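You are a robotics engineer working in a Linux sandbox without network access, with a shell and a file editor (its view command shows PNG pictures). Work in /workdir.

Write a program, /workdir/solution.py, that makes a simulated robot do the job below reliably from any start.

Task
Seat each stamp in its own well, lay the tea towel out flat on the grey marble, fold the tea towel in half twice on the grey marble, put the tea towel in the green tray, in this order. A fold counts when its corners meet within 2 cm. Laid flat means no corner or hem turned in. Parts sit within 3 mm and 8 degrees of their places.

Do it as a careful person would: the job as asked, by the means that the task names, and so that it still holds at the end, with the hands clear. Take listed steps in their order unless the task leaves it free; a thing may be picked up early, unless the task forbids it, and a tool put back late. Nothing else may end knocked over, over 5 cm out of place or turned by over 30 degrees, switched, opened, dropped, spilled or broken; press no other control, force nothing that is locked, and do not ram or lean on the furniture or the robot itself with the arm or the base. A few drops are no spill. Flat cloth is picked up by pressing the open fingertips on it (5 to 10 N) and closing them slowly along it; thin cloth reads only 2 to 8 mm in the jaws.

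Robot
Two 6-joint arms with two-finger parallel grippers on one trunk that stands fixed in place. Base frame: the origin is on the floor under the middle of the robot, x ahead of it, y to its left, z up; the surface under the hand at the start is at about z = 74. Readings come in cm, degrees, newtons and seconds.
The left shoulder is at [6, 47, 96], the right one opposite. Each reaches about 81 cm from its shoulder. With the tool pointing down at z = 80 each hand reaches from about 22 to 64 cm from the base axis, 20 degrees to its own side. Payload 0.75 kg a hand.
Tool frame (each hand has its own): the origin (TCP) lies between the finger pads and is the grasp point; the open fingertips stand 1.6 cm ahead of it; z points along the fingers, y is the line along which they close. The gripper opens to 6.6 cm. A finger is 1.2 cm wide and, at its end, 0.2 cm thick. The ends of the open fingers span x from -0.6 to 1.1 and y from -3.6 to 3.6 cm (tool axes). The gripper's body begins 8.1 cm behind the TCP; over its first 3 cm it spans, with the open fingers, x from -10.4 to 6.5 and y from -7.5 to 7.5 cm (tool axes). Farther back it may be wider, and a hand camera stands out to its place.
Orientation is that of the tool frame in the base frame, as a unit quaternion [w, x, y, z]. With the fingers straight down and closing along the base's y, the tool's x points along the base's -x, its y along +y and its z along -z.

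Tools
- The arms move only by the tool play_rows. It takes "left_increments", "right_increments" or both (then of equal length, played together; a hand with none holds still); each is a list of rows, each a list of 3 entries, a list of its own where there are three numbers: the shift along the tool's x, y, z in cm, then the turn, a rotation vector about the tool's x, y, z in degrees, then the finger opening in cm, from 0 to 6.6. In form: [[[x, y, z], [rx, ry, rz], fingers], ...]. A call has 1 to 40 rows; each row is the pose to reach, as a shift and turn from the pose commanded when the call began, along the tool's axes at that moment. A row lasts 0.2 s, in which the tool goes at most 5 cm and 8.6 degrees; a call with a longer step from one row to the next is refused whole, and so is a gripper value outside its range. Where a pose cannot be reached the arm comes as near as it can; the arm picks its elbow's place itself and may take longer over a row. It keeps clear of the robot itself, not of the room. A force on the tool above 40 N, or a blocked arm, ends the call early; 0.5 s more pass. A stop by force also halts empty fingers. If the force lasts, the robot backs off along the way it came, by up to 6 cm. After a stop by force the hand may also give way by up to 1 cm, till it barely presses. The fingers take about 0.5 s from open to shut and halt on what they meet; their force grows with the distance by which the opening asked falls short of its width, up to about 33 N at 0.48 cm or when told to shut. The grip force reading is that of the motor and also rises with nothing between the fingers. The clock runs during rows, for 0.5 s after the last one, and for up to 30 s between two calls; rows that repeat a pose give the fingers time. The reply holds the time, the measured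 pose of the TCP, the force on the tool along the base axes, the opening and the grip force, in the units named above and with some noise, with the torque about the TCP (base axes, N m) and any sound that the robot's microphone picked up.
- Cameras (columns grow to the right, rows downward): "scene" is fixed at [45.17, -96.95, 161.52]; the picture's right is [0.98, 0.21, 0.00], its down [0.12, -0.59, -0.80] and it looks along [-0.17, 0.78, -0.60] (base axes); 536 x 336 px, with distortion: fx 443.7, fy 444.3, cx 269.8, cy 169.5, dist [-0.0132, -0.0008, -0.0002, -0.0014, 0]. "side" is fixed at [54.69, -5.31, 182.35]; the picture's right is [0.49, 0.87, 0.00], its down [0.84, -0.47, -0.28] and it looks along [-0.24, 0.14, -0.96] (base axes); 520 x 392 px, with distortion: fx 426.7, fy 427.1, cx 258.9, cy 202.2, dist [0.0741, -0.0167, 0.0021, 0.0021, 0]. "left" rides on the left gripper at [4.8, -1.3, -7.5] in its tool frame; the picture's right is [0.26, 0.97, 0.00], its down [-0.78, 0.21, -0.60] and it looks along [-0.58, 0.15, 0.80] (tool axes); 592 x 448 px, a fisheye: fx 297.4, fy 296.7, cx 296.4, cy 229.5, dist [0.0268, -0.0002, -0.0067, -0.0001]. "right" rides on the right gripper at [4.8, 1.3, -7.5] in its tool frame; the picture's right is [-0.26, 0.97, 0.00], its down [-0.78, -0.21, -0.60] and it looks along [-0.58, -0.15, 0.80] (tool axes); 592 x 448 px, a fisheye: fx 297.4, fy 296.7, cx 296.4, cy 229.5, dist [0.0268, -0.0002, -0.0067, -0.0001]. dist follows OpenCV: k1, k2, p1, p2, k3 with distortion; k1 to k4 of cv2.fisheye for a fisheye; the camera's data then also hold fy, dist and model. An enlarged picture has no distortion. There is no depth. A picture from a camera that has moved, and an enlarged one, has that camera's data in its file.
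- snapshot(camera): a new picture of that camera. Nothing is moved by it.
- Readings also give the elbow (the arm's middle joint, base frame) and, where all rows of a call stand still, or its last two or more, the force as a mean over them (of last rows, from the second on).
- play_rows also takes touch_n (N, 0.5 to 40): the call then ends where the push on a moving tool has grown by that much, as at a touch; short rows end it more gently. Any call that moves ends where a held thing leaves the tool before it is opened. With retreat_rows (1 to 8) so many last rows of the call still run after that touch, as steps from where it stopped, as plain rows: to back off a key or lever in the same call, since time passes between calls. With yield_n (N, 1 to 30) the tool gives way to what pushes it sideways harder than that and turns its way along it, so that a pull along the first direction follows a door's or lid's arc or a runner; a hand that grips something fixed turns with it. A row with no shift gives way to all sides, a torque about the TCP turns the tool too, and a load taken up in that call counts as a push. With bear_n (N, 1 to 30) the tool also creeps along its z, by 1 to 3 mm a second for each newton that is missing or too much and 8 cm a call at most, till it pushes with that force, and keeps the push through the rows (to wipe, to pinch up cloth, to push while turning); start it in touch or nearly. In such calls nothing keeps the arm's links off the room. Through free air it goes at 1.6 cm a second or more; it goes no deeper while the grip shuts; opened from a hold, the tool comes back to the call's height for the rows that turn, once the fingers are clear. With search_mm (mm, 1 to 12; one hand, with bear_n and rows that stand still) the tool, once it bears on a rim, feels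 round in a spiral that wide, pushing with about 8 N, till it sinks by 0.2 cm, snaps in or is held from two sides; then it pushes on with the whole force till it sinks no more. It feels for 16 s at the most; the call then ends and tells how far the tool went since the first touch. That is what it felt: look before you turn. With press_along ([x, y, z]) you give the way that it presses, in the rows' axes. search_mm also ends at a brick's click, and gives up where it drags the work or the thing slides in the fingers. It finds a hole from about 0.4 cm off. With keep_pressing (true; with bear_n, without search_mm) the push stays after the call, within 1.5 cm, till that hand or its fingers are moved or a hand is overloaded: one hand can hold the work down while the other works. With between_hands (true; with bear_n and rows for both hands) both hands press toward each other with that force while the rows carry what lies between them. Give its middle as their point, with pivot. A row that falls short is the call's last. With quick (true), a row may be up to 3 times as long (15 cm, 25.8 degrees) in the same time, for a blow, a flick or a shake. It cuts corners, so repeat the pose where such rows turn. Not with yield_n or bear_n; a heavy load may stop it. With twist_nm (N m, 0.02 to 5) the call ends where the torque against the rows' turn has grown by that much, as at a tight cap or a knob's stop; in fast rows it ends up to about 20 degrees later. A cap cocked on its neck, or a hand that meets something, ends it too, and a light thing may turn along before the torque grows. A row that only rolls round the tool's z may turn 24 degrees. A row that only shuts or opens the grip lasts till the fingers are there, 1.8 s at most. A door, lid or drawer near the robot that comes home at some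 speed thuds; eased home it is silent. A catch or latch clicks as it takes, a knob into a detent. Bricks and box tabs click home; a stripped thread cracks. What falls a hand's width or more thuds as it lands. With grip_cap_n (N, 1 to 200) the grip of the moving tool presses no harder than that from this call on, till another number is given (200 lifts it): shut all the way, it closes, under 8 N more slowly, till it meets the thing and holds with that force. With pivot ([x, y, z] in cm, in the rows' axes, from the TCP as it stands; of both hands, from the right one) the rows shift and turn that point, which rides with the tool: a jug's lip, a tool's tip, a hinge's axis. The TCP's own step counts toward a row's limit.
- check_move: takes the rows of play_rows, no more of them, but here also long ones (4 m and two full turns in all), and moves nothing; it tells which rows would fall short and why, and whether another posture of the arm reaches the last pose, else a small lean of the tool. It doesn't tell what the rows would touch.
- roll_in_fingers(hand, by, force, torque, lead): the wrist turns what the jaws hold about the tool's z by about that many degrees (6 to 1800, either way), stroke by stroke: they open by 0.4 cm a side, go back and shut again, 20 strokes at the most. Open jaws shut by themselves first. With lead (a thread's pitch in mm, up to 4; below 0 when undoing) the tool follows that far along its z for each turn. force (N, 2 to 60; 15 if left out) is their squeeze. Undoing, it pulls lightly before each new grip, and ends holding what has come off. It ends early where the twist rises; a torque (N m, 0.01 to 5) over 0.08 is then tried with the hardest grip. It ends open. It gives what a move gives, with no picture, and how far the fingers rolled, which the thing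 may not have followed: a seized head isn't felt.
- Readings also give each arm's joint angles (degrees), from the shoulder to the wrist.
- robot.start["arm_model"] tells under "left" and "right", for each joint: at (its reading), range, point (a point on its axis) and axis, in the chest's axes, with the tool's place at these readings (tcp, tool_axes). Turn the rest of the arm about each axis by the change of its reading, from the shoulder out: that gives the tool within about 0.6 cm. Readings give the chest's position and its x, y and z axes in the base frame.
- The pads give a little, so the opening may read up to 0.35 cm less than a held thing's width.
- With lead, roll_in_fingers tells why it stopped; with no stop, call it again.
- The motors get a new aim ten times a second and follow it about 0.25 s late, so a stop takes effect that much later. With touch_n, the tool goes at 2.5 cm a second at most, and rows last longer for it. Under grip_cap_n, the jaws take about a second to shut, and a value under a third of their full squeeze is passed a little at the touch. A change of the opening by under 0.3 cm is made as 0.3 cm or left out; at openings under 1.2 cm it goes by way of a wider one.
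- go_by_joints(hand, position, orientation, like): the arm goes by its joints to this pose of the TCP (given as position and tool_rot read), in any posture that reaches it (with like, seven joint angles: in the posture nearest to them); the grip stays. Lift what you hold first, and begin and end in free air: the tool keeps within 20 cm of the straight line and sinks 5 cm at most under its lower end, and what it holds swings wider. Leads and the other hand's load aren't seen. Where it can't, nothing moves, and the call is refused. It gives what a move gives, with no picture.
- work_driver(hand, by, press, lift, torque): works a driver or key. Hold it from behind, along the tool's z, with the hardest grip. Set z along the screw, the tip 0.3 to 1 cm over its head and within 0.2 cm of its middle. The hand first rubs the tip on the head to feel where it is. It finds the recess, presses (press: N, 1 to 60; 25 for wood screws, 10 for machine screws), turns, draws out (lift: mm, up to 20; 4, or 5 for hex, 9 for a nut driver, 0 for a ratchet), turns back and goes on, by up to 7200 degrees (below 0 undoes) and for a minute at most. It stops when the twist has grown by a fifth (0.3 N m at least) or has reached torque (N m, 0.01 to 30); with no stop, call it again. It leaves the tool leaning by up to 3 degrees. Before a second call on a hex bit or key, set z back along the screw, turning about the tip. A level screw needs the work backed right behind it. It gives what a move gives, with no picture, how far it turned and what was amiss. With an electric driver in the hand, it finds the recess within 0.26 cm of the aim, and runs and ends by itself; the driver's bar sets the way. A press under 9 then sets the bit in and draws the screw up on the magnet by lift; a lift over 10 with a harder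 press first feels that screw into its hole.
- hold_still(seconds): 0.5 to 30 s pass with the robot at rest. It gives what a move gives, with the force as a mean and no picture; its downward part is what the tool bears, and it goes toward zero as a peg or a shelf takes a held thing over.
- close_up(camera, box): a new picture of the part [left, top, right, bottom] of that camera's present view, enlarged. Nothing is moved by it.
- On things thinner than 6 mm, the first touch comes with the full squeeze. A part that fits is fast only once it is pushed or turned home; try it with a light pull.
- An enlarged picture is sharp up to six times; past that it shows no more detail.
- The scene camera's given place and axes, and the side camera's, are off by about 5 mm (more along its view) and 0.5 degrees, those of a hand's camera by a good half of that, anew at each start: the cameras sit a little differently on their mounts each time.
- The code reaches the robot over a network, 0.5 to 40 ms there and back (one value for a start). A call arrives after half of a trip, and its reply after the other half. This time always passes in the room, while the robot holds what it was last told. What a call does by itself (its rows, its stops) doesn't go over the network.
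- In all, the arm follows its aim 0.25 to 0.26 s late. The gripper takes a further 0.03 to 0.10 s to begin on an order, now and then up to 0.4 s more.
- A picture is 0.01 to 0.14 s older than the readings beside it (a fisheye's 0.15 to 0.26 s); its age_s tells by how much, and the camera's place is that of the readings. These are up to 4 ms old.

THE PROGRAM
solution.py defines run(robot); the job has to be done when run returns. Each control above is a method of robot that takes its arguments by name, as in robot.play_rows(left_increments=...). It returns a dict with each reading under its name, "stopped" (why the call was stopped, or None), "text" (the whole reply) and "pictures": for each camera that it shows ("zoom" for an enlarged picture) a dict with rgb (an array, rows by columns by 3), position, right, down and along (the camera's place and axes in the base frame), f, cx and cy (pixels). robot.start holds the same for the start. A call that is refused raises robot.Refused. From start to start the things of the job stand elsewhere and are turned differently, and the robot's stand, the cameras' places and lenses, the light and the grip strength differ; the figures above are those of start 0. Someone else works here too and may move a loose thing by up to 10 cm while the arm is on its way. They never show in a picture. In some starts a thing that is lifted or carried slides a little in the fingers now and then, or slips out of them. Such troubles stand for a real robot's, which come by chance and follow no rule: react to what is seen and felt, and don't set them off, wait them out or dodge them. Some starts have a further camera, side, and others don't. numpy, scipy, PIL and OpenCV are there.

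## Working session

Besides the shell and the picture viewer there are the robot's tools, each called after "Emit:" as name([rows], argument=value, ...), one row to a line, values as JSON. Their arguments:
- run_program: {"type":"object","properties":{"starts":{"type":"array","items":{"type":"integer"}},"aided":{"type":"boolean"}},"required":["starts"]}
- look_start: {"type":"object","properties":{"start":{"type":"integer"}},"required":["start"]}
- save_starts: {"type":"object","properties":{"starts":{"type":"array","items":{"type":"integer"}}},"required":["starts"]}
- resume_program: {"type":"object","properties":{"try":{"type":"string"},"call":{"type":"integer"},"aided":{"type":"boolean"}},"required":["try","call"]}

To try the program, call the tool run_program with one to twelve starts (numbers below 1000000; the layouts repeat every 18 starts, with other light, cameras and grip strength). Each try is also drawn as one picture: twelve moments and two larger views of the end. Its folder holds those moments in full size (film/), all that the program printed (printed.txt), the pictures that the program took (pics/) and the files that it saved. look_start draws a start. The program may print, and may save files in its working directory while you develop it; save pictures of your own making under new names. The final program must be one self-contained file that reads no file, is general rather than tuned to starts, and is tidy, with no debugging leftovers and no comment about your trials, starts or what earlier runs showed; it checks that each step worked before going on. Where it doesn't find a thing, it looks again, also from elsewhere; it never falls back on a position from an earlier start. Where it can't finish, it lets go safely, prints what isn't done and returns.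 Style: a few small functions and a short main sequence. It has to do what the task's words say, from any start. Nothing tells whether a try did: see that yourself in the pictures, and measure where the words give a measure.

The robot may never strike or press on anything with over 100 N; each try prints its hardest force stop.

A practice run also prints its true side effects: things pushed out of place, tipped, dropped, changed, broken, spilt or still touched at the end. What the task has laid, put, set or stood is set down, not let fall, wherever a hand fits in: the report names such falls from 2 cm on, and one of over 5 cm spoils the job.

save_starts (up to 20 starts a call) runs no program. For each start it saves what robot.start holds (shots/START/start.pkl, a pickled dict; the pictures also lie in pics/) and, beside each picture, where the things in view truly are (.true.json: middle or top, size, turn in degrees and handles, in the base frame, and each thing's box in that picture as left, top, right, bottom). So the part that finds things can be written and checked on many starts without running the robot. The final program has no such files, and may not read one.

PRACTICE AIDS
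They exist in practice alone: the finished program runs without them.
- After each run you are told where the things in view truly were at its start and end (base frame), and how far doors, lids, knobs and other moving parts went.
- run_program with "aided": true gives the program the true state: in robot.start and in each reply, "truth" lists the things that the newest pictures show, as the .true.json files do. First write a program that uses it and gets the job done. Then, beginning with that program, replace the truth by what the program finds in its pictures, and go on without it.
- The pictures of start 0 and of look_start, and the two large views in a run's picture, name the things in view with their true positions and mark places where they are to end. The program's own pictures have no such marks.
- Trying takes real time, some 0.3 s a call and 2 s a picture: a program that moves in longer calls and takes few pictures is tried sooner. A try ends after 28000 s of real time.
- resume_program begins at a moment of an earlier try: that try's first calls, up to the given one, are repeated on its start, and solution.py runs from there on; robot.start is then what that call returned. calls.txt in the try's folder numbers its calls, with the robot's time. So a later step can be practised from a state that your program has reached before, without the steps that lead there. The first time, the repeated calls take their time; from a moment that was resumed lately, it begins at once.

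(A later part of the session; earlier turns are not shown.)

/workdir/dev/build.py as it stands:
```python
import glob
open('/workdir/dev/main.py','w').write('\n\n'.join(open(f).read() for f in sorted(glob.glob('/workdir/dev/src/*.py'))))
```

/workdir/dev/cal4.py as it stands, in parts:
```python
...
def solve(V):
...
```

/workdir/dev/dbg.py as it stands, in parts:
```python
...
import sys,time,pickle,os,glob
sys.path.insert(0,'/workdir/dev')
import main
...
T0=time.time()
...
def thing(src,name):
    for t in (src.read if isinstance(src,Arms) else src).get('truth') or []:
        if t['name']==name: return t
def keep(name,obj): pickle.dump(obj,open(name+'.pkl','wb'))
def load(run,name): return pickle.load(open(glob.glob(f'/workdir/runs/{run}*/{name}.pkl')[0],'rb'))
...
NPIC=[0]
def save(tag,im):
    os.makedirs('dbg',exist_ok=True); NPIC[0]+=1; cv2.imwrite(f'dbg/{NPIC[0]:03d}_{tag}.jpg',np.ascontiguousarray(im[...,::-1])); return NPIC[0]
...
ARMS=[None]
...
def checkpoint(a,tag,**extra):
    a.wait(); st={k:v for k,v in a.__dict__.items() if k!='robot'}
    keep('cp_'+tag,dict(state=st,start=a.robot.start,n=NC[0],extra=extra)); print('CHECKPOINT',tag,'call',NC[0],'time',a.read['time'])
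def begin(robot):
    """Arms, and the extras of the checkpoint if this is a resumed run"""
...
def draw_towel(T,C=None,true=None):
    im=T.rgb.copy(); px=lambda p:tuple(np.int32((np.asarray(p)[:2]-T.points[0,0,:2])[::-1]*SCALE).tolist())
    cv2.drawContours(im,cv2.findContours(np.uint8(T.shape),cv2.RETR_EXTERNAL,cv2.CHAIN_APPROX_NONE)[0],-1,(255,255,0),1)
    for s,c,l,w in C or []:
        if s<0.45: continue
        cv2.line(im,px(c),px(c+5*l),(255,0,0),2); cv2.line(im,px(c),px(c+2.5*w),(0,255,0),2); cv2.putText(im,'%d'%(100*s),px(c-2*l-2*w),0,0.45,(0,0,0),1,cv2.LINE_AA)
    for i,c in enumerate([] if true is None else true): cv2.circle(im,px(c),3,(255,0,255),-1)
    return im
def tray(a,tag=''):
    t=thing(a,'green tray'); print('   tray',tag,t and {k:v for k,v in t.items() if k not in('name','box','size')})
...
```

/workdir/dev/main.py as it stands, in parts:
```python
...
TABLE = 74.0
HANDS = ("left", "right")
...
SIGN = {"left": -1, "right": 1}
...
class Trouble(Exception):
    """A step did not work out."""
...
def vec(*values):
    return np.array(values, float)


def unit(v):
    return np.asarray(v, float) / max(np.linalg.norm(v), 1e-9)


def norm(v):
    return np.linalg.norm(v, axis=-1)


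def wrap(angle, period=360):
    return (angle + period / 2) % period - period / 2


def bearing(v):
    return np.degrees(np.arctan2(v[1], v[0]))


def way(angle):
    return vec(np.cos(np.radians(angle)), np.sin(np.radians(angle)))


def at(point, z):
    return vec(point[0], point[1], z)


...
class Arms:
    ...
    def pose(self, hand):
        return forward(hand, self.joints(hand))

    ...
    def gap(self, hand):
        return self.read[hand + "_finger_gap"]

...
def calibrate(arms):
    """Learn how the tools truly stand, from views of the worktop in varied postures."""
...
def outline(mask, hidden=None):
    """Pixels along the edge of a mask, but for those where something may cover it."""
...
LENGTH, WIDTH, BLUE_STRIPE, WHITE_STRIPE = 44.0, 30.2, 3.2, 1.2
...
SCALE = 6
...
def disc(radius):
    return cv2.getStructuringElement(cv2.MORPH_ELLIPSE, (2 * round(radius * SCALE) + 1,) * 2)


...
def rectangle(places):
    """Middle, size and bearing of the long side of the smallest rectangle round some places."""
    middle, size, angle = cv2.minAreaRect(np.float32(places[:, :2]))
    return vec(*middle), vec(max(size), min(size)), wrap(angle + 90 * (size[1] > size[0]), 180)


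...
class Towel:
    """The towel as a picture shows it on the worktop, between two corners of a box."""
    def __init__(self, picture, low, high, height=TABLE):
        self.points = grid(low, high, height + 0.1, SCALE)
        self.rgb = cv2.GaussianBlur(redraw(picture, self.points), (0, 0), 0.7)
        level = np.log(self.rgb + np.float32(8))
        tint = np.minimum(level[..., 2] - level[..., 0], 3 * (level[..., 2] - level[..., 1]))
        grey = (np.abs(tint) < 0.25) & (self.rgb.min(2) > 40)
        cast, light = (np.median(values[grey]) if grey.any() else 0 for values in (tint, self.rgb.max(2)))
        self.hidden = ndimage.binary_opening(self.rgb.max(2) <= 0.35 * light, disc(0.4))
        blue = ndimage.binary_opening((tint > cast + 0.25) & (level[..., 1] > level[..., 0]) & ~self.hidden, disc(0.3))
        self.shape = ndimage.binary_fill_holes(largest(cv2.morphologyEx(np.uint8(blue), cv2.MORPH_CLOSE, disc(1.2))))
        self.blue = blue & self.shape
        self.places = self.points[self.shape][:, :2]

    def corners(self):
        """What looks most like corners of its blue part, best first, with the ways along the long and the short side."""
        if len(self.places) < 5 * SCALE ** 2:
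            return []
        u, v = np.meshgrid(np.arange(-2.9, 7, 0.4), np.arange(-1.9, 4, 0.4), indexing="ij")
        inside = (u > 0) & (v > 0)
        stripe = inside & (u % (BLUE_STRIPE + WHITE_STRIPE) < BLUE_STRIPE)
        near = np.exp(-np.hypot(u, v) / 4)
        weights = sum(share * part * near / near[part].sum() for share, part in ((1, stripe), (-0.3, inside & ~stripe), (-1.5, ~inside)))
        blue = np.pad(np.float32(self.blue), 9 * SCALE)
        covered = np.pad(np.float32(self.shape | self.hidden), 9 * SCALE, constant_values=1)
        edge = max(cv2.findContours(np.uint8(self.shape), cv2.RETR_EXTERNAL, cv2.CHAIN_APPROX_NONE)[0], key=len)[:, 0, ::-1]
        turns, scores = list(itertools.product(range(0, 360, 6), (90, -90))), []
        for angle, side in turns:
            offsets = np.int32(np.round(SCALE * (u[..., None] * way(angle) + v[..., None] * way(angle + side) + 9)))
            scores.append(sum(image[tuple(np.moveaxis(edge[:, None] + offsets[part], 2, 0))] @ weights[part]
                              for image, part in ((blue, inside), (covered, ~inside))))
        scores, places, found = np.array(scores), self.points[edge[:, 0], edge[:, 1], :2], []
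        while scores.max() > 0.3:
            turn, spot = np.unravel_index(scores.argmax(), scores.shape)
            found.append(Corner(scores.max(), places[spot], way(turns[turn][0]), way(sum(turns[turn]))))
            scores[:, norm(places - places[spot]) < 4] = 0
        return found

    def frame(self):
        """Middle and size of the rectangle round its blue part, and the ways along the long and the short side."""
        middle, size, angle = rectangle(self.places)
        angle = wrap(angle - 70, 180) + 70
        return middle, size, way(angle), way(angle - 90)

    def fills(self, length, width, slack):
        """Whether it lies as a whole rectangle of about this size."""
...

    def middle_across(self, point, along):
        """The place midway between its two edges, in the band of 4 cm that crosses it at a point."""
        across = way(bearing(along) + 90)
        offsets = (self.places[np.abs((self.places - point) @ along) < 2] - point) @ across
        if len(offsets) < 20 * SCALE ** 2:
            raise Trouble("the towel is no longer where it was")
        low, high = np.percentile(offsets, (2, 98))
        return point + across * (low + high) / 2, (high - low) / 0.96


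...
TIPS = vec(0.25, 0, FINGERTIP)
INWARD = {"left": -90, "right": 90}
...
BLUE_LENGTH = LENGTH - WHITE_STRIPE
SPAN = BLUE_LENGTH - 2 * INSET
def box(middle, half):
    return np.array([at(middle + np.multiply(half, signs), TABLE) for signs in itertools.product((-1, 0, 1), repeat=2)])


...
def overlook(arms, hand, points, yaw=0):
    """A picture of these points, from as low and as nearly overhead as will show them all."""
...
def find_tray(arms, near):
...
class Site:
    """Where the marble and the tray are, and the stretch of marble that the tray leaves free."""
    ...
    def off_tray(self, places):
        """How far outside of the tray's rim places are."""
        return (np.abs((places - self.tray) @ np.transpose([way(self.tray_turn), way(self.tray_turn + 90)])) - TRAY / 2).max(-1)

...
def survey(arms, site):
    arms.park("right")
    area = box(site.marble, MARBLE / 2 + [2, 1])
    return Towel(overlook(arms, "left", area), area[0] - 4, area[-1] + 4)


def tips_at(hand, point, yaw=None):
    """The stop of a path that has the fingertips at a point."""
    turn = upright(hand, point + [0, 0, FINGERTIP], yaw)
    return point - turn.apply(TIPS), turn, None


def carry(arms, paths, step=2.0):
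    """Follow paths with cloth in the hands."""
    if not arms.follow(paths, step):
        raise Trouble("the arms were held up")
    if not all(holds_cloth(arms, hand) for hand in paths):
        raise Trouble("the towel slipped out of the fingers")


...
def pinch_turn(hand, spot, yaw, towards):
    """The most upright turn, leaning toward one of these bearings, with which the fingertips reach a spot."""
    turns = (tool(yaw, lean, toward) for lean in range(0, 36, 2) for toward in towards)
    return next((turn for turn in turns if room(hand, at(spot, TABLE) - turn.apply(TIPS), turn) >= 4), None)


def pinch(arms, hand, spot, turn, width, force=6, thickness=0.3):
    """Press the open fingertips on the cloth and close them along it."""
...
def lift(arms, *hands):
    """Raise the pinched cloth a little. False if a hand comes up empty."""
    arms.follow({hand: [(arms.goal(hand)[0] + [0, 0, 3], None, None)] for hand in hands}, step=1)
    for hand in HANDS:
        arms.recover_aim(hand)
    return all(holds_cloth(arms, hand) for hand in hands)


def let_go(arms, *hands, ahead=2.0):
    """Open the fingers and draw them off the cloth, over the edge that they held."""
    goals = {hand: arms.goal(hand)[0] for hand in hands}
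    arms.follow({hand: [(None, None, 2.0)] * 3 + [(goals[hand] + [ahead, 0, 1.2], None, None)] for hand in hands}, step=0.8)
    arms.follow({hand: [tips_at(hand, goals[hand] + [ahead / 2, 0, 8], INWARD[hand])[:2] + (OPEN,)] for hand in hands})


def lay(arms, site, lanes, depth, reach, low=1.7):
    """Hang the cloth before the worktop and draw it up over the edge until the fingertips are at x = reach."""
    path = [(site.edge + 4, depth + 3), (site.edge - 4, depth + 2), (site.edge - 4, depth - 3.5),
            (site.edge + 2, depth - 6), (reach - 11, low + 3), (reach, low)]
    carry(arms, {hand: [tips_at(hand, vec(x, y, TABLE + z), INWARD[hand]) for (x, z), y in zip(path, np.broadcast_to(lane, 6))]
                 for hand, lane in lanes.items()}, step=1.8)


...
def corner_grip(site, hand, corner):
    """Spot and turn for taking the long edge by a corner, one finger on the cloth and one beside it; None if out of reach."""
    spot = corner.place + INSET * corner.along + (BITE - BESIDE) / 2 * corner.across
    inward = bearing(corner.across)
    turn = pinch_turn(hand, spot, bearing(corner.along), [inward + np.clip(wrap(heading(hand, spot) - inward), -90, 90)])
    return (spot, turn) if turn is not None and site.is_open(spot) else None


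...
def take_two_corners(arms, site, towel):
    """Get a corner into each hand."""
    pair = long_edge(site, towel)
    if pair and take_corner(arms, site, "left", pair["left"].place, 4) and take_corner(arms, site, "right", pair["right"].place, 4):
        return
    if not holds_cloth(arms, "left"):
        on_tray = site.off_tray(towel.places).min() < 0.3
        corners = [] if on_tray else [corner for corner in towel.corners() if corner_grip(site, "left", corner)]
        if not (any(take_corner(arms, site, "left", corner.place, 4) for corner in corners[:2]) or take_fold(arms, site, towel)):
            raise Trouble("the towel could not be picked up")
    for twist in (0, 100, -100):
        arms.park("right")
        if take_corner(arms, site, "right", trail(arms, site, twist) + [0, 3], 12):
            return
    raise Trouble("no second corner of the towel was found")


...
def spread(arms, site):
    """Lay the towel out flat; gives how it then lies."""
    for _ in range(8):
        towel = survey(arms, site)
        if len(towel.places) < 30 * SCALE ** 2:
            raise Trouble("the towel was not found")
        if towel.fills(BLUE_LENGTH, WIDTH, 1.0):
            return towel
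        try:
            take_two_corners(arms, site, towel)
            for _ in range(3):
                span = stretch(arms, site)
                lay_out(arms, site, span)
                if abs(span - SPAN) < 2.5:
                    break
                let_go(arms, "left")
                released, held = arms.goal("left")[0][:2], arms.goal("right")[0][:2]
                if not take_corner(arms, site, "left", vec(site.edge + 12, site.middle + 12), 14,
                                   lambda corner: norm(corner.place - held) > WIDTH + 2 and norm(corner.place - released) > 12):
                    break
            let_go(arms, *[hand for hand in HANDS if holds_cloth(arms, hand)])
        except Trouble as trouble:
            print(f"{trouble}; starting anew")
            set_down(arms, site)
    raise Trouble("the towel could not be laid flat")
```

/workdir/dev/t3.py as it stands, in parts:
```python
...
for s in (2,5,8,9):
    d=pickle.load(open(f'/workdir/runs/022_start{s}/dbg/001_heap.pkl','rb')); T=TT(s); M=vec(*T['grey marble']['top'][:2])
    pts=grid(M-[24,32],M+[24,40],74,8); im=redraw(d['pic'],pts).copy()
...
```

View /tmp/a.png

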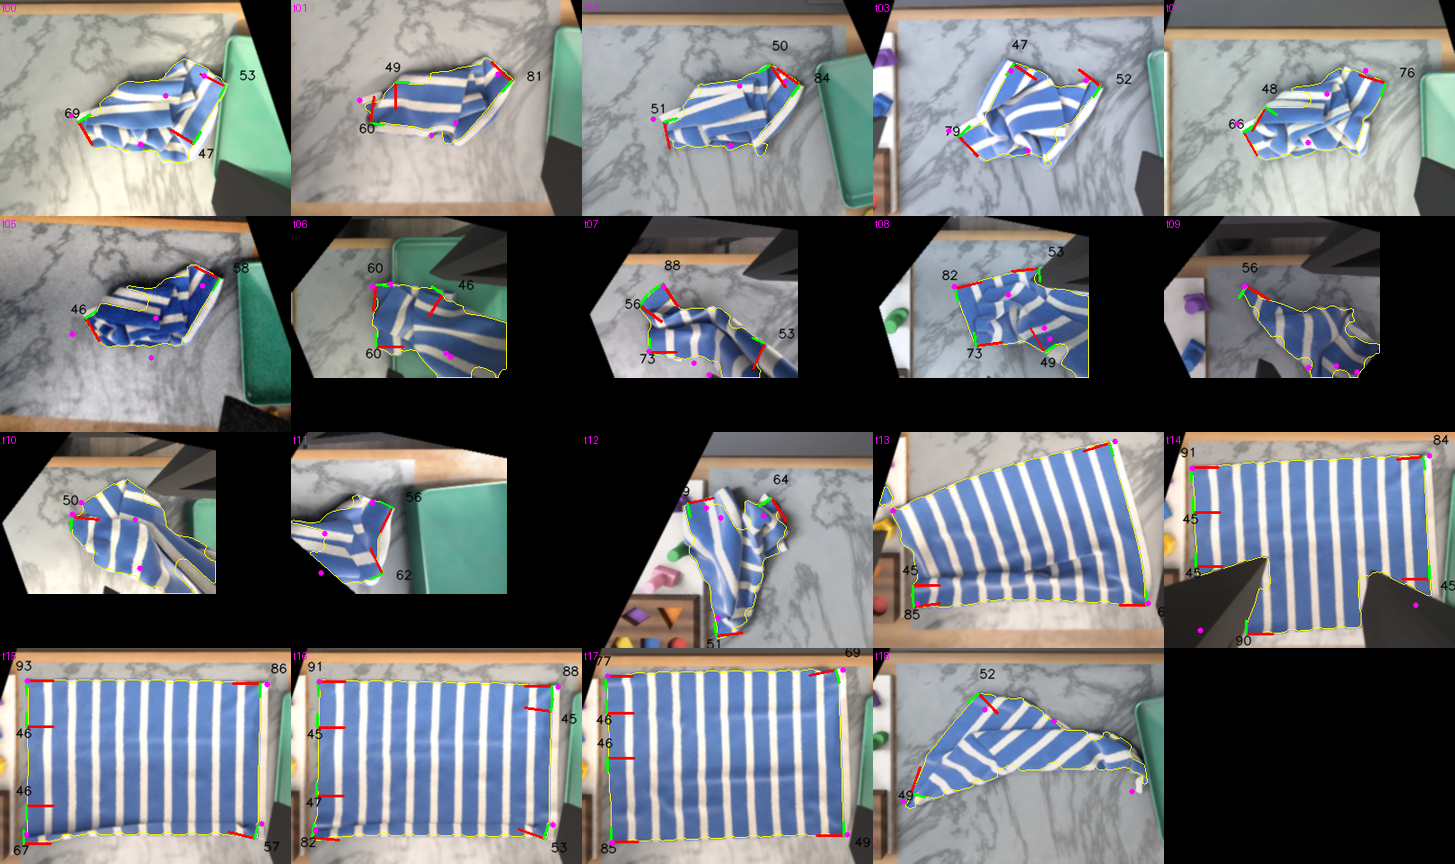

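```bash
cd /workdir; python3 - <<'E'
s=open('dev/src/d_clothsee.py').read()
s=s.replace("self.rgb.max(2) <= 0.35 * light, disc(0.4))","(self.rgb.max(2) <= 0.45 * light) & (tint < cast + 0.4), disc(0.4))")
s=s.replace("""        self.places = self.points[self.shape][:, :2]
""","""        self.places = self.points[self.shape][:, :2]
        if len(self.places) < 5 * SCALE ** 2:
            raise Trouble("the towel is not where it was expected")
        self.edge = max(cv2.findContours(np.uint8(self.shape), cv2.RETR_EXTERNAL, cv2.CHAIN_APPROX_NONE)[0], key=len)[:, 0, ::-1]
        self.outline = self.points[tuple(self.edge.T)][:, :2]
""")
s=s.replace("""        if len(self.places) < 5 * SCALE ** 2:
            return []
""","")
s=s.replace("""        edge = max(cv2.findContours(np.uint8(self.shape), cv2.RETR_EXTERNAL, cv2.CHAIN_APPROX_NONE)[0], key=len)[:, 0, ::-1]
        turns""","        turns")
s=s.replace("np.moveaxis(edge[:, None]","np.moveaxis(self.edge[:, None]")
s=s.replace("scores, places, found = np.array(scores), self.points[edge[:, 0], edge[:, 1], :2], []","scores, places, found = np.array(scores), self.outline, []")
i=s.index("    def frame(self)"); j=s.index("    def middle_across")
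s=s[:i]+'''    def frame(self, facing=90):
        """Middle and size of the rectangle round its blue part, and the ways along the long and the short side."""
        middle, size, angle = rectangle(self.places)
        angle = wrap(angle - facing, 180) + facing
        return middle, size, way(angle), way(angle - 90)

    def quadrilateral(self, facing=90):
        """Where straight lines along its four sides meet, in order round it, a long side first."""
        middle, size, along, across = self.frame(facing)
        lines = []
        for out, (reach, half) in zip((along, across, -along, -across), itertools.cycle((size / 2, size[::-1] / 2))):
            side = way(bearing(out) + 90)
            depth, place = (self.outline - middle) @ out, (self.outline - middle) @ side
            near = (depth > max(reach - 4, 0)) & (np.abs(place) < half - 2)
            slope, offset = np.polyfit(place[near], depth[near], 1) if near.sum() > 10 else (0, reach)
            lines.append(np.r_[out - slope * side, offset])
        return np.array([middle + np.linalg.solve([a[:2], b[:2]], [a[2], b[2]]) for a, b in zip(lines, np.roll(lines, -1, 0))])

    def misfit(self, length, width):
        """By how many cm, at worst, it differs from a whole rectangle of this size."""
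        tips = self.quadrilateral()
        sides = norm(np.roll(tips, -1, 0) - tips) - [length, width, length, width]
        bulges = [cv2.pointPolygonTest(np.float32(tips), place.tolist(), True) for place in self.outline[::3]]
        return max(np.abs(sides).max() / 1.3, np.abs(bulges).max(), max(norm(self.outline - tip).min() for tip in tips))

    def colours(self, places):
        rows, columns = np.moveaxis((places - self.points[0, 0, :2]) * SCALE, -1, 0).astype(np.float32)
        return np.log(cv2.remap(self.rgb, columns, rows, cv2.INTER_LINEAR) + np.float32(8))

    def hem_end(self):
        """1 if, lying flat, it has its white hem at the left end, else -1."""
        a, b, c, d = self.quadrilateral()
        unlike = []
        for ends, out in (((a, d), unit(a - b)), ((b, c), unit(b - a))):
            line = np.linspace(*ends, 60)[3:-3, None]
            beyond, stripe = (self.colours(line + np.outer(start + vec(0.4, 0.6, 0.8), out)) for start in (0, -BLUE_STRIPE - WHITE_STRIPE))
            unlike.append(np.abs(beyond - stripe).mean())
        self.unlike = unlike
        return 1 if unlike[0] < unlike[1] else -1

    def white_stripe(self, point, along):
        """The place on the middle line of the white stripe that is nearest to a point."""
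        offsets = self.points[self.blue][:, :2] - point
        phases = offsets[norm(offsets) < 6.6] @ along * 2 * np.pi / (BLUE_STRIPE + WHITE_STRIPE)
        taper = np.cos(norm(offsets[norm(offsets) < 6.6]) / 6.6 * np.pi / 2)
        return point + along * np.angle(-taper @ np.exp(1j * phases)) * (BLUE_STRIPE + WHITE_STRIPE) / (2 * np.pi)

'''+s[j:]
s=s.replace('''        return point + across * (low + high) / 2, (high - low) / 0.96''','''        return point + across * (low + high) / 2''')
open('dev/src/d_clothsee.py','w').write(s)
s=open('dev/src/e_cloth.py').read()
s=s.replace("""        if len(towel.places) < 30 * SCALE ** 2:
            raise Trouble("the towel was not found")
        if towel.fills(BLUE_LENGTH, WIDTH, 1.0):""","""        if towel.misfit(BLUE_LENGTH, WIDTH) < 1.0:""")
s=s.replace("if abs(span - SPAN) < 2.5:","if SPAN - 6 < span < SPAN + 2.5:")
s=s.replace("""[corner for corner in towel.corners() if corner_grip(site, "left", corner)]
""","""[corner for corner in towel.corners() if corner_grip(site, "left", corner)]
        corners.sort(key=lambda corner: -corner.score - 0.02 * site.off_tray(corner.place))
""")
open('dev/src/e_cloth.py','w').write(s)
E
cat > dev/src/f_fold.py <<'E'
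# ---------------------------------------------------------------- folding the towel

def level_turn(hand, spot, yaw):
    """A turn for pinching with both fingertips on the cloth."""
    turn = pinch_turn(hand, spot, yaw, [yaw, yaw + 180])
    if turn is None:
        raise Trouble("the towel lies out of reach")
    return turn


def fold_lengthwise(arms, site, towel):
    """Lift the flat towel by the two ends of its long middle line and lay it down double."""
    middle, size, along, _ = towel.frame()
    spots = {}
    for hand in ("right", "left"):
        inward = SIGN[hand] * along
        near = middle - (size[0] / 2 - 2.2) * inward
        seen = Towel(overlook(arms, hand, box(near, (WIDTH / 2 + 1.5, 2.5)), INWARD[hand]), near - 20, near + 20)
        spots[hand] = seen.middle_across(near, along)
        pinch(arms, hand, spots[hand], level_turn(hand, spots[hand], bearing(inward)), 3.2)
    if not lift(arms, *HANDS):
        raise Trouble("the towel's ends were not both caught")
    half = norm(spots["left"] - spots["right"]) / 2 - 0.2
    lanes = {hand: spots["left"][1] / 2 + spots["right"][1] / 2 - SIGN[hand] * half for hand in HANDS}
    carry(arms, {hand: [tips_at(hand, vec(middle[0] - 2, lanes[hand], TABLE + 17), INWARD[hand])] for hand in HANDS})
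    lay(arms, site, lanes, WIDTH / 2 - 1.2, site.edge + 25)
    let_go(arms, *HANDS)
    strip = survey(arms, site)
    if strip.misfit(BLUE_LENGTH, WIDTH / 2) > 1.5:
        raise Trouble("the first fold is not straight")
    return strip


def fold_across(arms, site, strip, hem):
    """Lift the doubled towel by its middle and lay it down in four layers."""
    middle, _, along, across = strip.frame()
    seen = Towel(overlook(arms, "left", box(middle, (WIDTH / 4 + 1.5, 7))), middle - 12, middle + 12)
    spot = seen.white_stripe(seen.middle_across(middle, along), along) + (hem * WHITE_STRIPE / 2 - 0.5) * along
    pinch(arms, "left", spot, level_turn("left", spot, bearing(across)), 6.0, force=10)
    if not lift(arms, "left"):
        raise Trouble("the towel's middle was not caught")
    carry(arms, {"left": [tips_at("left", at(spot, TABLE + 24), bearing(across)), tips_at("left", vec(32, site.middle, TABLE + 24), -90)]})
    lay(arms, site, {"left": site.middle}, LENGTH / 2 - 2.5, site.edge + 28)
    let_go(arms, "left")
    packet = see_packet(arms, vec(site.edge + 20, site.middle))
    if packet.misfit(LENGTH / 2 - WHITE_STRIPE, WIDTH / 2) > 2.0:
        raise Trouble("the second fold is not straight")
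    return packet


def see_packet(arms, near):
    return Towel(overlook(arms, "left", box(near, (14, 10)), -90), near - 20, near + 20, TABLE + 0.5)


def put_in_tray(arms, site, packet, hem):
    """Take the folded towel by its last fold and draw it over the rim into the tray."""
    site.tray, site.tray_turn = find_tray(arms, site.tray)
    middle, size, along, across = see_packet(arms, packet.frame()[0]).frame(0)
    spot = middle + (size[0] / 2 + (hem > 0) * WHITE_STRIPE - 0.9) * along
    pinch(arms, "left", spot, level_turn("left", spot, bearing(across)), 4.4, force=10, thickness=1.5)
    if not lift(arms, "left"):
        raise Trouble("the folded towel was not caught")
    into, yaw = way(site.tray_turn), site.tray_turn - 90
    before = site.tray - (site.tray[0] - site.edge) / into[0] * into
    carry(arms, {"left": [tips_at("left", at(spot - 6 * along, TABLE + 13), -90), tips_at("left", at(spot - 17 * along, TABLE + 25), -90)]})
    path = [(before + 6 * into, 25), (before - 3.5 * into, 22), (before - 3.5 * into, 16.5), (before + 2 * into, 14),
            (site.tray - 3 * into, 7), (site.tray + 8 * into, 2.2)]
    carry(arms, {"left": [tips_at("left", at(place, TABLE + z), yaw) for place, z in path]}, step=1.5)
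    let_go(arms, "left", ahead=1)
    return see_packet(arms, site.tray)
E
python3 dev/build.py
cat >> dev/dbg.py <<'E'

def watch_cloth():
    """log the towel steps with the truth"""
    def after(name,f):
        g0=getattr(main,name)
        def g(*a,**k):
            A=a[0]
            try: r=g0(*a,**k)
            except Trouble as e: print(f'[{A.read["time"]:.0f}s] {name} raised',e); raise
            print(f'[{A.read["time"]:.0f}s/{time.time()-T0:.0f}] {name}',*[x for x in a if isinstance(x,str)],end=' '); f(A,a,r); return r
        setattr(main,name,g)
    def tw(A):
        t=thing(A,'tea towel'); return 'unseen' if t is None else f"{t['own_corners']} {t['lies_open']} top {t['top_z']}".replace(', ',',')
    def pin(A,a,r):
        h=a[1]; p,R=A.pose(h); tip=p+R.apply(TIPS); c=corners(A)
        print('spot',a[2],'miss',tip-at(a[2],74),'lean',round(np.degrees(np.arccos(-R.apply([0,0,1])[2]))),'w',a[4],'gap',A.gap(h),'' if c is None else f'nearest c{norm(c-tip).argmin()} {norm(c-tip).min():.1f}')
    after('pinch',pin)
    after('lift',lambda A,a,r:print(r,[A.gap(h) for h in a[1:]],tw(A)))
    after('stretch',lambda A,a,r:print(round(r,1),[A.gap(h) for h in HANDS],tw(A)))
    after('trail',lambda A,a,r:print(a[2],tw(A)))
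    after('lay',lambda A,a,r:print(tw(A)))
    after('let_go',lambda A,a,r:print(tw(A)))
    after('take_corner',lambda A,a,r:print(r))
    after('find_tray',lambda A,a,r:print(r,(thing(A,'green tray') or {}).get('centre'),(thing(A,'green tray') or {}).get('yaw')))
    def sv(A,a,r):
        print('sides',norm(np.roll(r.quadrilateral(),-1,0)-r.quadrilateral()),'misfit',round(r.misfit(42.8,30.2),2),round(r.misfit(42.8,15.1),2),'hem',r.hem_end(),np.round(r.unlike,2),tw(A))
    after('survey',sv)
    after('see_packet',lambda A,a,r:print('sides',norm(np.roll(r.quadrilateral(),-1,0)-r.quadrilateral()),'misfit',round(r.misfit(20.8,15.1),2),tw(A),corner_gap(A)))
    _i=Towel.__init__
    def init(s,pic,low,high,height=TABLE):
        A=ARMS[0]; n=NPIC[0]+1; os.makedirs('dbg',exist_ok=True); keep(f'dbg/{n:03d}',dict(pic=pic,low=low,high=high,height=height,towel=thing(A,'tea towel')))
        try: _i(s,pic,low,high,height)
        except Trouble: save('none',pic['rgb']); raise
        caller=sys._getframe(1).f_code.co_name
        save(caller,draw_towel(s,s.corners() if caller in('survey','take_corner') else None,corners(A)))
    Towel.__init__=init
def corner_gap(a):
    c=corners(a); return None if c is None else f'MAX {norm(c[:,None]-c).max():.1f} flat {norm(c[:,None,:2]-c[:,:2]).max():.1f}'
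E
cat > solution.py <<'E'
import sys; sys.path.insert(0,'/workdir/dev')
from dbg import *
def run(robot):
    a,cp=begin(robot); watch_cloth()
    try:
        if cp is None:
            main.calibrate(a); site=main.Site(a); print('site',site.__dict__,thing(robot.start,'grey marble')); checkpoint(a,'site',site=site); tag='site'
        else: site,tag=cp['site'],cp['tag']
        towel=main.spread(a,site); hem=towel.hem_end(); checkpoint(a,'flat',site=site)
        strip=main.fold_lengthwise(a,site,towel); checkpoint(a,'fold1',site=site,hem=hem)
        packet=main.fold_across(a,site,strip,hem); checkpoint(a,'fold2',site=site,hem=hem)
        main.put_in_tray(a,site,packet,hem); tray(a)
    except (Trouble,robot.Refused) as e:
        print('FAILED',repr(e))
    except Exception:
        import traceback; print(traceback.format_exc())
E
sed -i 's/    for _ in range(8):\n        towel = survey/XX/' dev/src/e_cloth.py; python3 - <<'E'
s=open('/workdir/dev/src/e_cloth.py').read()
s=s.replace("for _ in range(8):\n        towel = survey","for _ in range(4):\n        towel = survey")
open('/workdir/dev/src/e_cloth.py','w').write(s)
E
python3 dev/build.py
cat > dev/t4.py <<'E'
import sys; sys.path.insert(0,'/workdir/dev')
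from dbg import *
for f in sorted(glob.glob('/workdir/runs/0[2-4]*/dbg/*_laid.pkl'))+glob.glob('/workdir/runs/035*/dbg/*fold1.pkl')+glob.glob('/workdir/runs/04[07]*/dbg/*fold2.pkl'):
    d=pickle.load(open(f,'rb')); C=np.array(d['towel']['own_corners']); c=C.mean(0)[:2]; T=Towel(d['pic'],c-32,c+32); q=T.quadrilateral()
    print(f[14:],norm(np.roll(q,-1,0)-q),[round(T.misfit(*s),2) for s in ((42.8,30.2),(42.8,15.1),(20.8,15.1))],T.hem_end(),np.round(T.unlike,2),C[0,1]>C[1,1], T.white_stripe(T.frame()[0],T.frame()[2])-T.frame()[0])
E
python3 dev/t4.py | sed 's/np.float64//g'; python3 -m pyflakes dev/main.py
```

```text
028_start2/dbg/001_laid.pkl [24.67 18.   19.71 11.59] [(17.76), (17.76), (4.8)] 1 [0.26 0.35] True [-0.14 -0.01]
030_start13/dbg/002_laid.pkl [44.05 17.33 42.62 31.56] [(9.9), (12.66), (17.89)] 1 [0.06 0.48] True [-0.36  1.82]
031_start13/dbg/003_laid.pkl [40.53 31.11 43.7  30.39] [(12.53), (12.53), (17.62)] 1 [0.12 0.37] True [-0.    0.06]
032_start13/dbg/001_laid.pkl [42.7  29.09 43.09 27.82] [(1.83), (10.77), (17.15)] 1 [0.05 0.45] True [0.  0.4]
033_start13/dbg/001_laid.pkl [42.89 28.58 43.06 27.83] [(1.82), (10.37), (17.12)] 1 [0.05 0.44] True [0.   0.26]
034_start13/dbg/001_laid.pkl [43.06 30.95 43.   30.23] [(0.59), (12.19), (17.12)] 1 [0.06 0.49] True [-0.01  0.22]
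035_start13/dbg/001_fold1.pkl [43.35 15.2  42.98 14.73] [(11.9), (0.56), (17.35)] 1 [0.07 0.49] True [-0.01  0.35]
047_start13/dbg/001_fold2.pkl [21.37 16.15 21.37 15.95] [(16.49), (16.49), (0.81)] 1 [0.13 0.42] False [2.17 0.21]
040_start13/dbg/001_fold2.pkl [21.52 16.93 22.11 15.92] [(16.37), (16.37), (1.41)] 1 [0.14 0.47] False [1.96 0.19]
python3.13: No module named pyflakes
```

Emit:
run_program(starts=[2,8,13], aided=true)

```text
start 2: the program ran to its end; ended at 63 s after 52 calls; force stops 0; side effects: none; picture: runs/051_start2/film.png
truly, at the start (base frame, cm): round biscuit stamp middle [28.0, -18.7, 77.2], turned -90.0 degrees; square biscuit stamp middle [40.8, -17.9, 77.2], turned -83.0 degrees; six-sided biscuit stamp middle [29.8, -11.9, 77.2], turned -71.0 degrees; oval biscuit stamp middle [35.8, -2.7, 77.2], turned -148.0 degrees; three-sided biscuit stamp middle [35.0, -19.1, 77.2], turned -125.0 degrees; diamond biscuit stamp middle [28.0, -4.3, 77.2], turned -120.0 degrees; oblong biscuit stamp middle [41.3, -6.9, 77.2], turned -108.0 degrees; tea towel middle [37.9, 28.4, 75.8], its own corners [[39.0, 15.1, 74.1], [43.9, 29.3, 74.1], [32.1, 39.6, 74.1], [32.9, 31.1, 76.6]], 20% lying open; grey marble top [41.0, 25.0, 74.0], turned -90.0 degrees; towel tray top [39.6, 56.6, 74.4], turned -78.0 degrees; drying board middle [40.5, -11.5, 74.5], turned -90.0 degrees; stamp holder middle [50.8, -11.5, 75.8], turned -90.0 degrees; skinning box front clip middle [37.0, -25.1, 74.6], turned to 0.0 degrees (shut 0.0, open 90.0); skinning box lid middle [37.0, -32.5, 75.7], turned -180.0 degrees; skinning box right clip middle [26.7, -32.5, 74.6], turned to 0.0 degrees (shut 0.0, open 90.0); green tray middle [39.6, 56.6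, 75.1], turned -78.0 degrees
truly, at the end (base frame, cm): round biscuit stamp middle [28.0, -18.7, 77.2], turned -90.0 degrees; square biscuit stamp middle [40.8, -17.9, 77.2], turned -83.0 degrees; six-sided biscuit stamp middle [29.8, -11.9, 77.2], turned -71.0 degrees; oval biscuit stamp middle [35.8, -2.7, 77.2], turned -148.0 degrees; three-sided biscuit stamp middle [35.0, -19.1, 77.2], turned -125.0 degrees; diamond biscuit stamp middle [28.0, -4.3, 77.2], turned -120.0 degrees; oblong biscuit stamp middle [41.3, -6.9, 77.2], turned -108.0 degrees; tea towel middle [37.9, 28.4, 75.8], its own corners [[39.0, 15.1, 74.1], [43.9, 29.3, 74.1], [32.1, 39.6, 74.1], [32.9, 31.1, 76.6]], 20% lying open; grey marble top [41.0, 25.0, 74.0], turned -90.0 degrees; towel tray top [39.6, 56.6, 74.4], turned -78.0 degrees; grid middle [30.5, -54.0, 76.4], turned -90.0 degrees; tray middle [32.0, -74.5, 74.8], turned -90.0 degrees; skinning box middle [46.0, -54.0, 77.5], turned -90.0 degrees; skinning box back clip middle [37.0, -39.9, 74.6], turned to 0.0 degrees (shut 0.0, open 90.0); skinning box right clip middle [26.7, -32.5, 74.6], turned to 0.0 degrees (shut 0.0, open 90.0); skinning box lid middle [37.0, -32.5, 75.7], turned -180.0 degrees
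truly, parts that move: skinning box front clip turns from 0 (shut) to 90 (open) degrees: 0 at the start, 0 to 0 on the way, 0 at the end; skinning box right clip turns from 0 (shut) to 90 (open) degrees: 0 at the start, 0 to 0 on the way, 0 at the end; skinning box back clip turns from 0 (shut) to 90 (open) degrees: 0 at the start, 0 to 0 on the way, 0 at the end; skinning box left clip turns from 0 (shut) to 90 (open) degrees: 0 at the start, 0 to 0 on the way, 0 at the end

start 8: the program ran to its end; ended at 581 s after 362 calls; force stops 0; side effects: none; picture: runs/051_start8/film.png
truly, at the start (base frame, cm): round biscuit stamp middle [28.0, -38.7, 77.2], turned -90.0 degrees; square biscuit stamp middle [34.5, -24.3, 77.2], turned -65.0 degrees; six-sided biscuit stamp middle [28.0, -31.5, 77.2], turned -75.0 degrees; oval biscuit stamp middle [34.5, -31.5, 77.2], turned -40.0 degrees; three-sided biscuit stamp middle [35.0, -39.1, 77.2], turned -125.0 degrees; diamond biscuit stamp middle [28.0, -24.3, 77.2], turned -120.0 degrees; oblong biscuit stamp middle [40.7, -27.4, 77.2], turned 66.0 degrees; tea towel middle [36.1, 6.6, 76.0], its own corners [[38.2, -7.8, 74.1], [41.7, 5.4, 74.1], [28.4, 16.1, 74.1], [32.7, 9.0, 77.0]], 21% lying open; grey marble top [41.0, 5.0, 74.0], turned -90.0 degrees; towel tray top [40.8, 36.4, 74.4], turned -88.0 degrees; stamp holder middle [50.8, -31.5, 75.8], turned -90.0 degrees; drying board middle [40.5, -31.5, 74.5], turned -90.0 degrees; skinning box front clip middle [37.0, -45.1, 74.6], turned to 0.0 degrees (shut 0.0, open 90.0); skinning box left clip middle [47.3, -52.5, 74.6], turned to 0.0 degrees (shut 0.0, open 90.0); skinning box lid middle [37.0, -52.5, 75.7], turned -180.0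 degrees; skinning box back clip middle [37.0, -59.9, 74.6], turned to 0.0 degrees (shut 0.0, open 90.0)
truly, at the end (base frame, cm): round biscuit stamp middle [28.0, -38.7, 77.2], turned -90.0 degrees; square biscuit stamp middle [34.5, -24.3, 77.2], turned -65.0 degrees; six-sided biscuit stamp middle [28.0, -31.5, 77.2], turned -75.0 degrees; oval biscuit stamp middle [34.5, -31.5, 77.2], turned -40.0 degrees; three-sided biscuit stamp middle [35.0, -39.1, 77.2], turned -125.0 degrees; diamond biscuit stamp middle [28.0, -24.3, 77.2], turned -120.0 degrees; oblong biscuit stamp middle [40.7, -27.4, 77.2], turned 66.0 degrees; tea towel middle [43.1, 3.8, 74.3], its own corners [[55.8, -19.5, 76.6], [50.8, 21.5, 76.1], [30.8, 25.8, 76.4], [26.3, -16.0, 74.1]], 84% lying open; grey marble top [41.0, 5.0, 74.0], turned -90.0 degrees; towel tray top [40.8, 36.4, 74.4], turned -88.0 degrees; stamp holder middle [50.8, -31.5, 75.8], turned -90.0 degrees; drying board middle [40.5, -31.5, 74.5], turned -90.0 degrees; skinning box front clip middle [37.0, -45.1, 74.6], turned to 0.0 degrees (shut 0.0, open 90.0); skinning box left clip middle [47.3, -52.5, 74.6], turned to 0.0 degrees (shut 0.0, open 90.0); green tray middle [40.8, 36.4, 75.1], turned -88.0 degrees; skinning box lid middle [37.0, -52.5, 75.7], turned -180.0 degrees
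truly, parts that move: skinning box front clip turns from 0 (shut) to 90 (open) degrees: 0 at the start, 0 to 0 on the way, 0 at the end; skinning box left clip turns from 0 (shut) to 90 (open) degrees: 0 at the start, 0 to 0 on the way, 0 at the end; skinning box back clip turns from 0 (shut) to 90 (open) degrees: 0 at the start, 0 to 0 on the way, 0 at the end; skinning box right clip turns from 0 (shut) to 90 (open) degrees: 0 at the start, 0 to 0 on the way, 0 at the end; second window handle turns from 0 (shut) to 90 (open) degrees: 0 at the start, 0 to 0 on the way, 0 at the end

start 13: the program ran to its end; ended at 639 s after 382 calls; force stops 0; side effects: none; picture: runs/051_start13/film.png
truly, at the start (base frame, cm): round biscuit stamp middle [28.0, -28.7, 77.2], turned -90.0 degrees; square biscuit stamp middle [34.5, -14.3, 77.2], turned -65.0 degrees; six-sided biscuit stamp middle [40.4, -13.6, 77.2], turned 109.0 degrees; oval biscuit stamp middle [34.5, -21.5, 77.2], turned -40.0 degrees; three-sided biscuit stamp middle [35.0, -29.1, 77.2], turned -125.0 degrees; diamond biscuit stamp middle [28.0, -14.3, 77.2], turned -120.0 degrees; oblong biscuit stamp middle [40.7, -21.5, 77.2], turned -80.0 degrees; tea towel middle [41.3, 16.9, 75.7], its own corners [[40.6, 2.8, 74.1], [47.1, 16.2, 74.1], [35.8, 28.5, 74.1], [44.8, 20.7, 77.6]], 21% lying open; grey marble top [41.0, 15.0, 74.0], turned -90.0 degrees; towel tray top [40.9, 48.0, 74.4], turned -95.0 degrees; drying board middle [40.5, -21.5, 74.5], turned -90.0 degrees; green tray middle [40.9, 48.0, 75.1], turned -95.0 degrees; stamp holder middle [50.8, -21.5, 75.8], turned -90.0 degrees; skinning box front clip middle [37.0, -35.1, 74.6], turned to 0.0 degrees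 (shut 0.0, open 90.0)
truly, at the end (base frame, cm): round biscuit stamp middle [28.0, -28.7, 77.2], turned -90.0 degrees; square biscuit stamp middle [34.5, -14.3, 77.2], turned -65.0 degrees; six-sided biscuit stamp middle [40.4, -13.6, 77.2], turned 109.0 degrees; oval biscuit stamp middle [34.5, -21.5, 77.2], turned -40.0 degrees; three-sided biscuit stamp middle [35.0, -29.1, 77.2], turned -125.0 degrees; diamond biscuit stamp middle [28.0, -14.3, 77.2], turned -120.0 degrees; oblong biscuit stamp middle [40.7, -21.5, 77.2], turned -80.0 degrees; tea towel middle [48.6, 12.4, 74.9], its own corners [[41.4, 9.1, 74.9], [31.1, 28.4, 74.9], [54.3, 32.6, 77.4], [53.3, -9.7, 74.6]], 40% lying open; grey marble top [41.0, 15.0, 74.0], turned -90.0 degrees; towel tray top [40.9, 48.0, 74.4], turned -95.0 degrees; stamp holder middle [50.8, -21.5, 75.8], turned -90.0 degrees; yellow t-shirt middle [65.4, 49.7, 77.1], its own corners (two of the hem, then the upper outer ends) [[68.6, 50.8, 74.9], [66.0, 51.5, 74.1], [59.6, 58.3, 74.1], [68.1, 39.7, 74.2]], the middle of its top edge [61.0, 48.0, 74.2], 21% lying open; drying board middle [40.5, -21.5, 74.5], turned -90.0 degrees; green tray middle [40.9, 48.0, 75.1], turned -95.0 degrees; skinning box front clip middle [37.0, -35.1, 74.6], turned to 0.0 degrees (shut 0.0, open 90.0); skinning box left clip middle [47.3, -42.5, 74.6], turned to 0.0 degrees (shut 0.0, open 90.0)
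truly, parts that move: skinning box front clip turns from 0 (shut) to 90 (open) degrees: 0 at the start, 0 to 0 on the way, 0 at the end; skinning box back clip turns from 0 (shut) to 90 (open) degrees: 0 at the start, 0 to 0 on the way, 0 at the end; skinning box right clip turns from 0 (shut) to 90 (open) degrees: 0 at the start, 0 to 0 on the way, 0 at the end; skinning box left clip turns from 0 (shut) to 90 (open) degrees: 0 at the start, 0 to 0 on the way, 0 at the end
```

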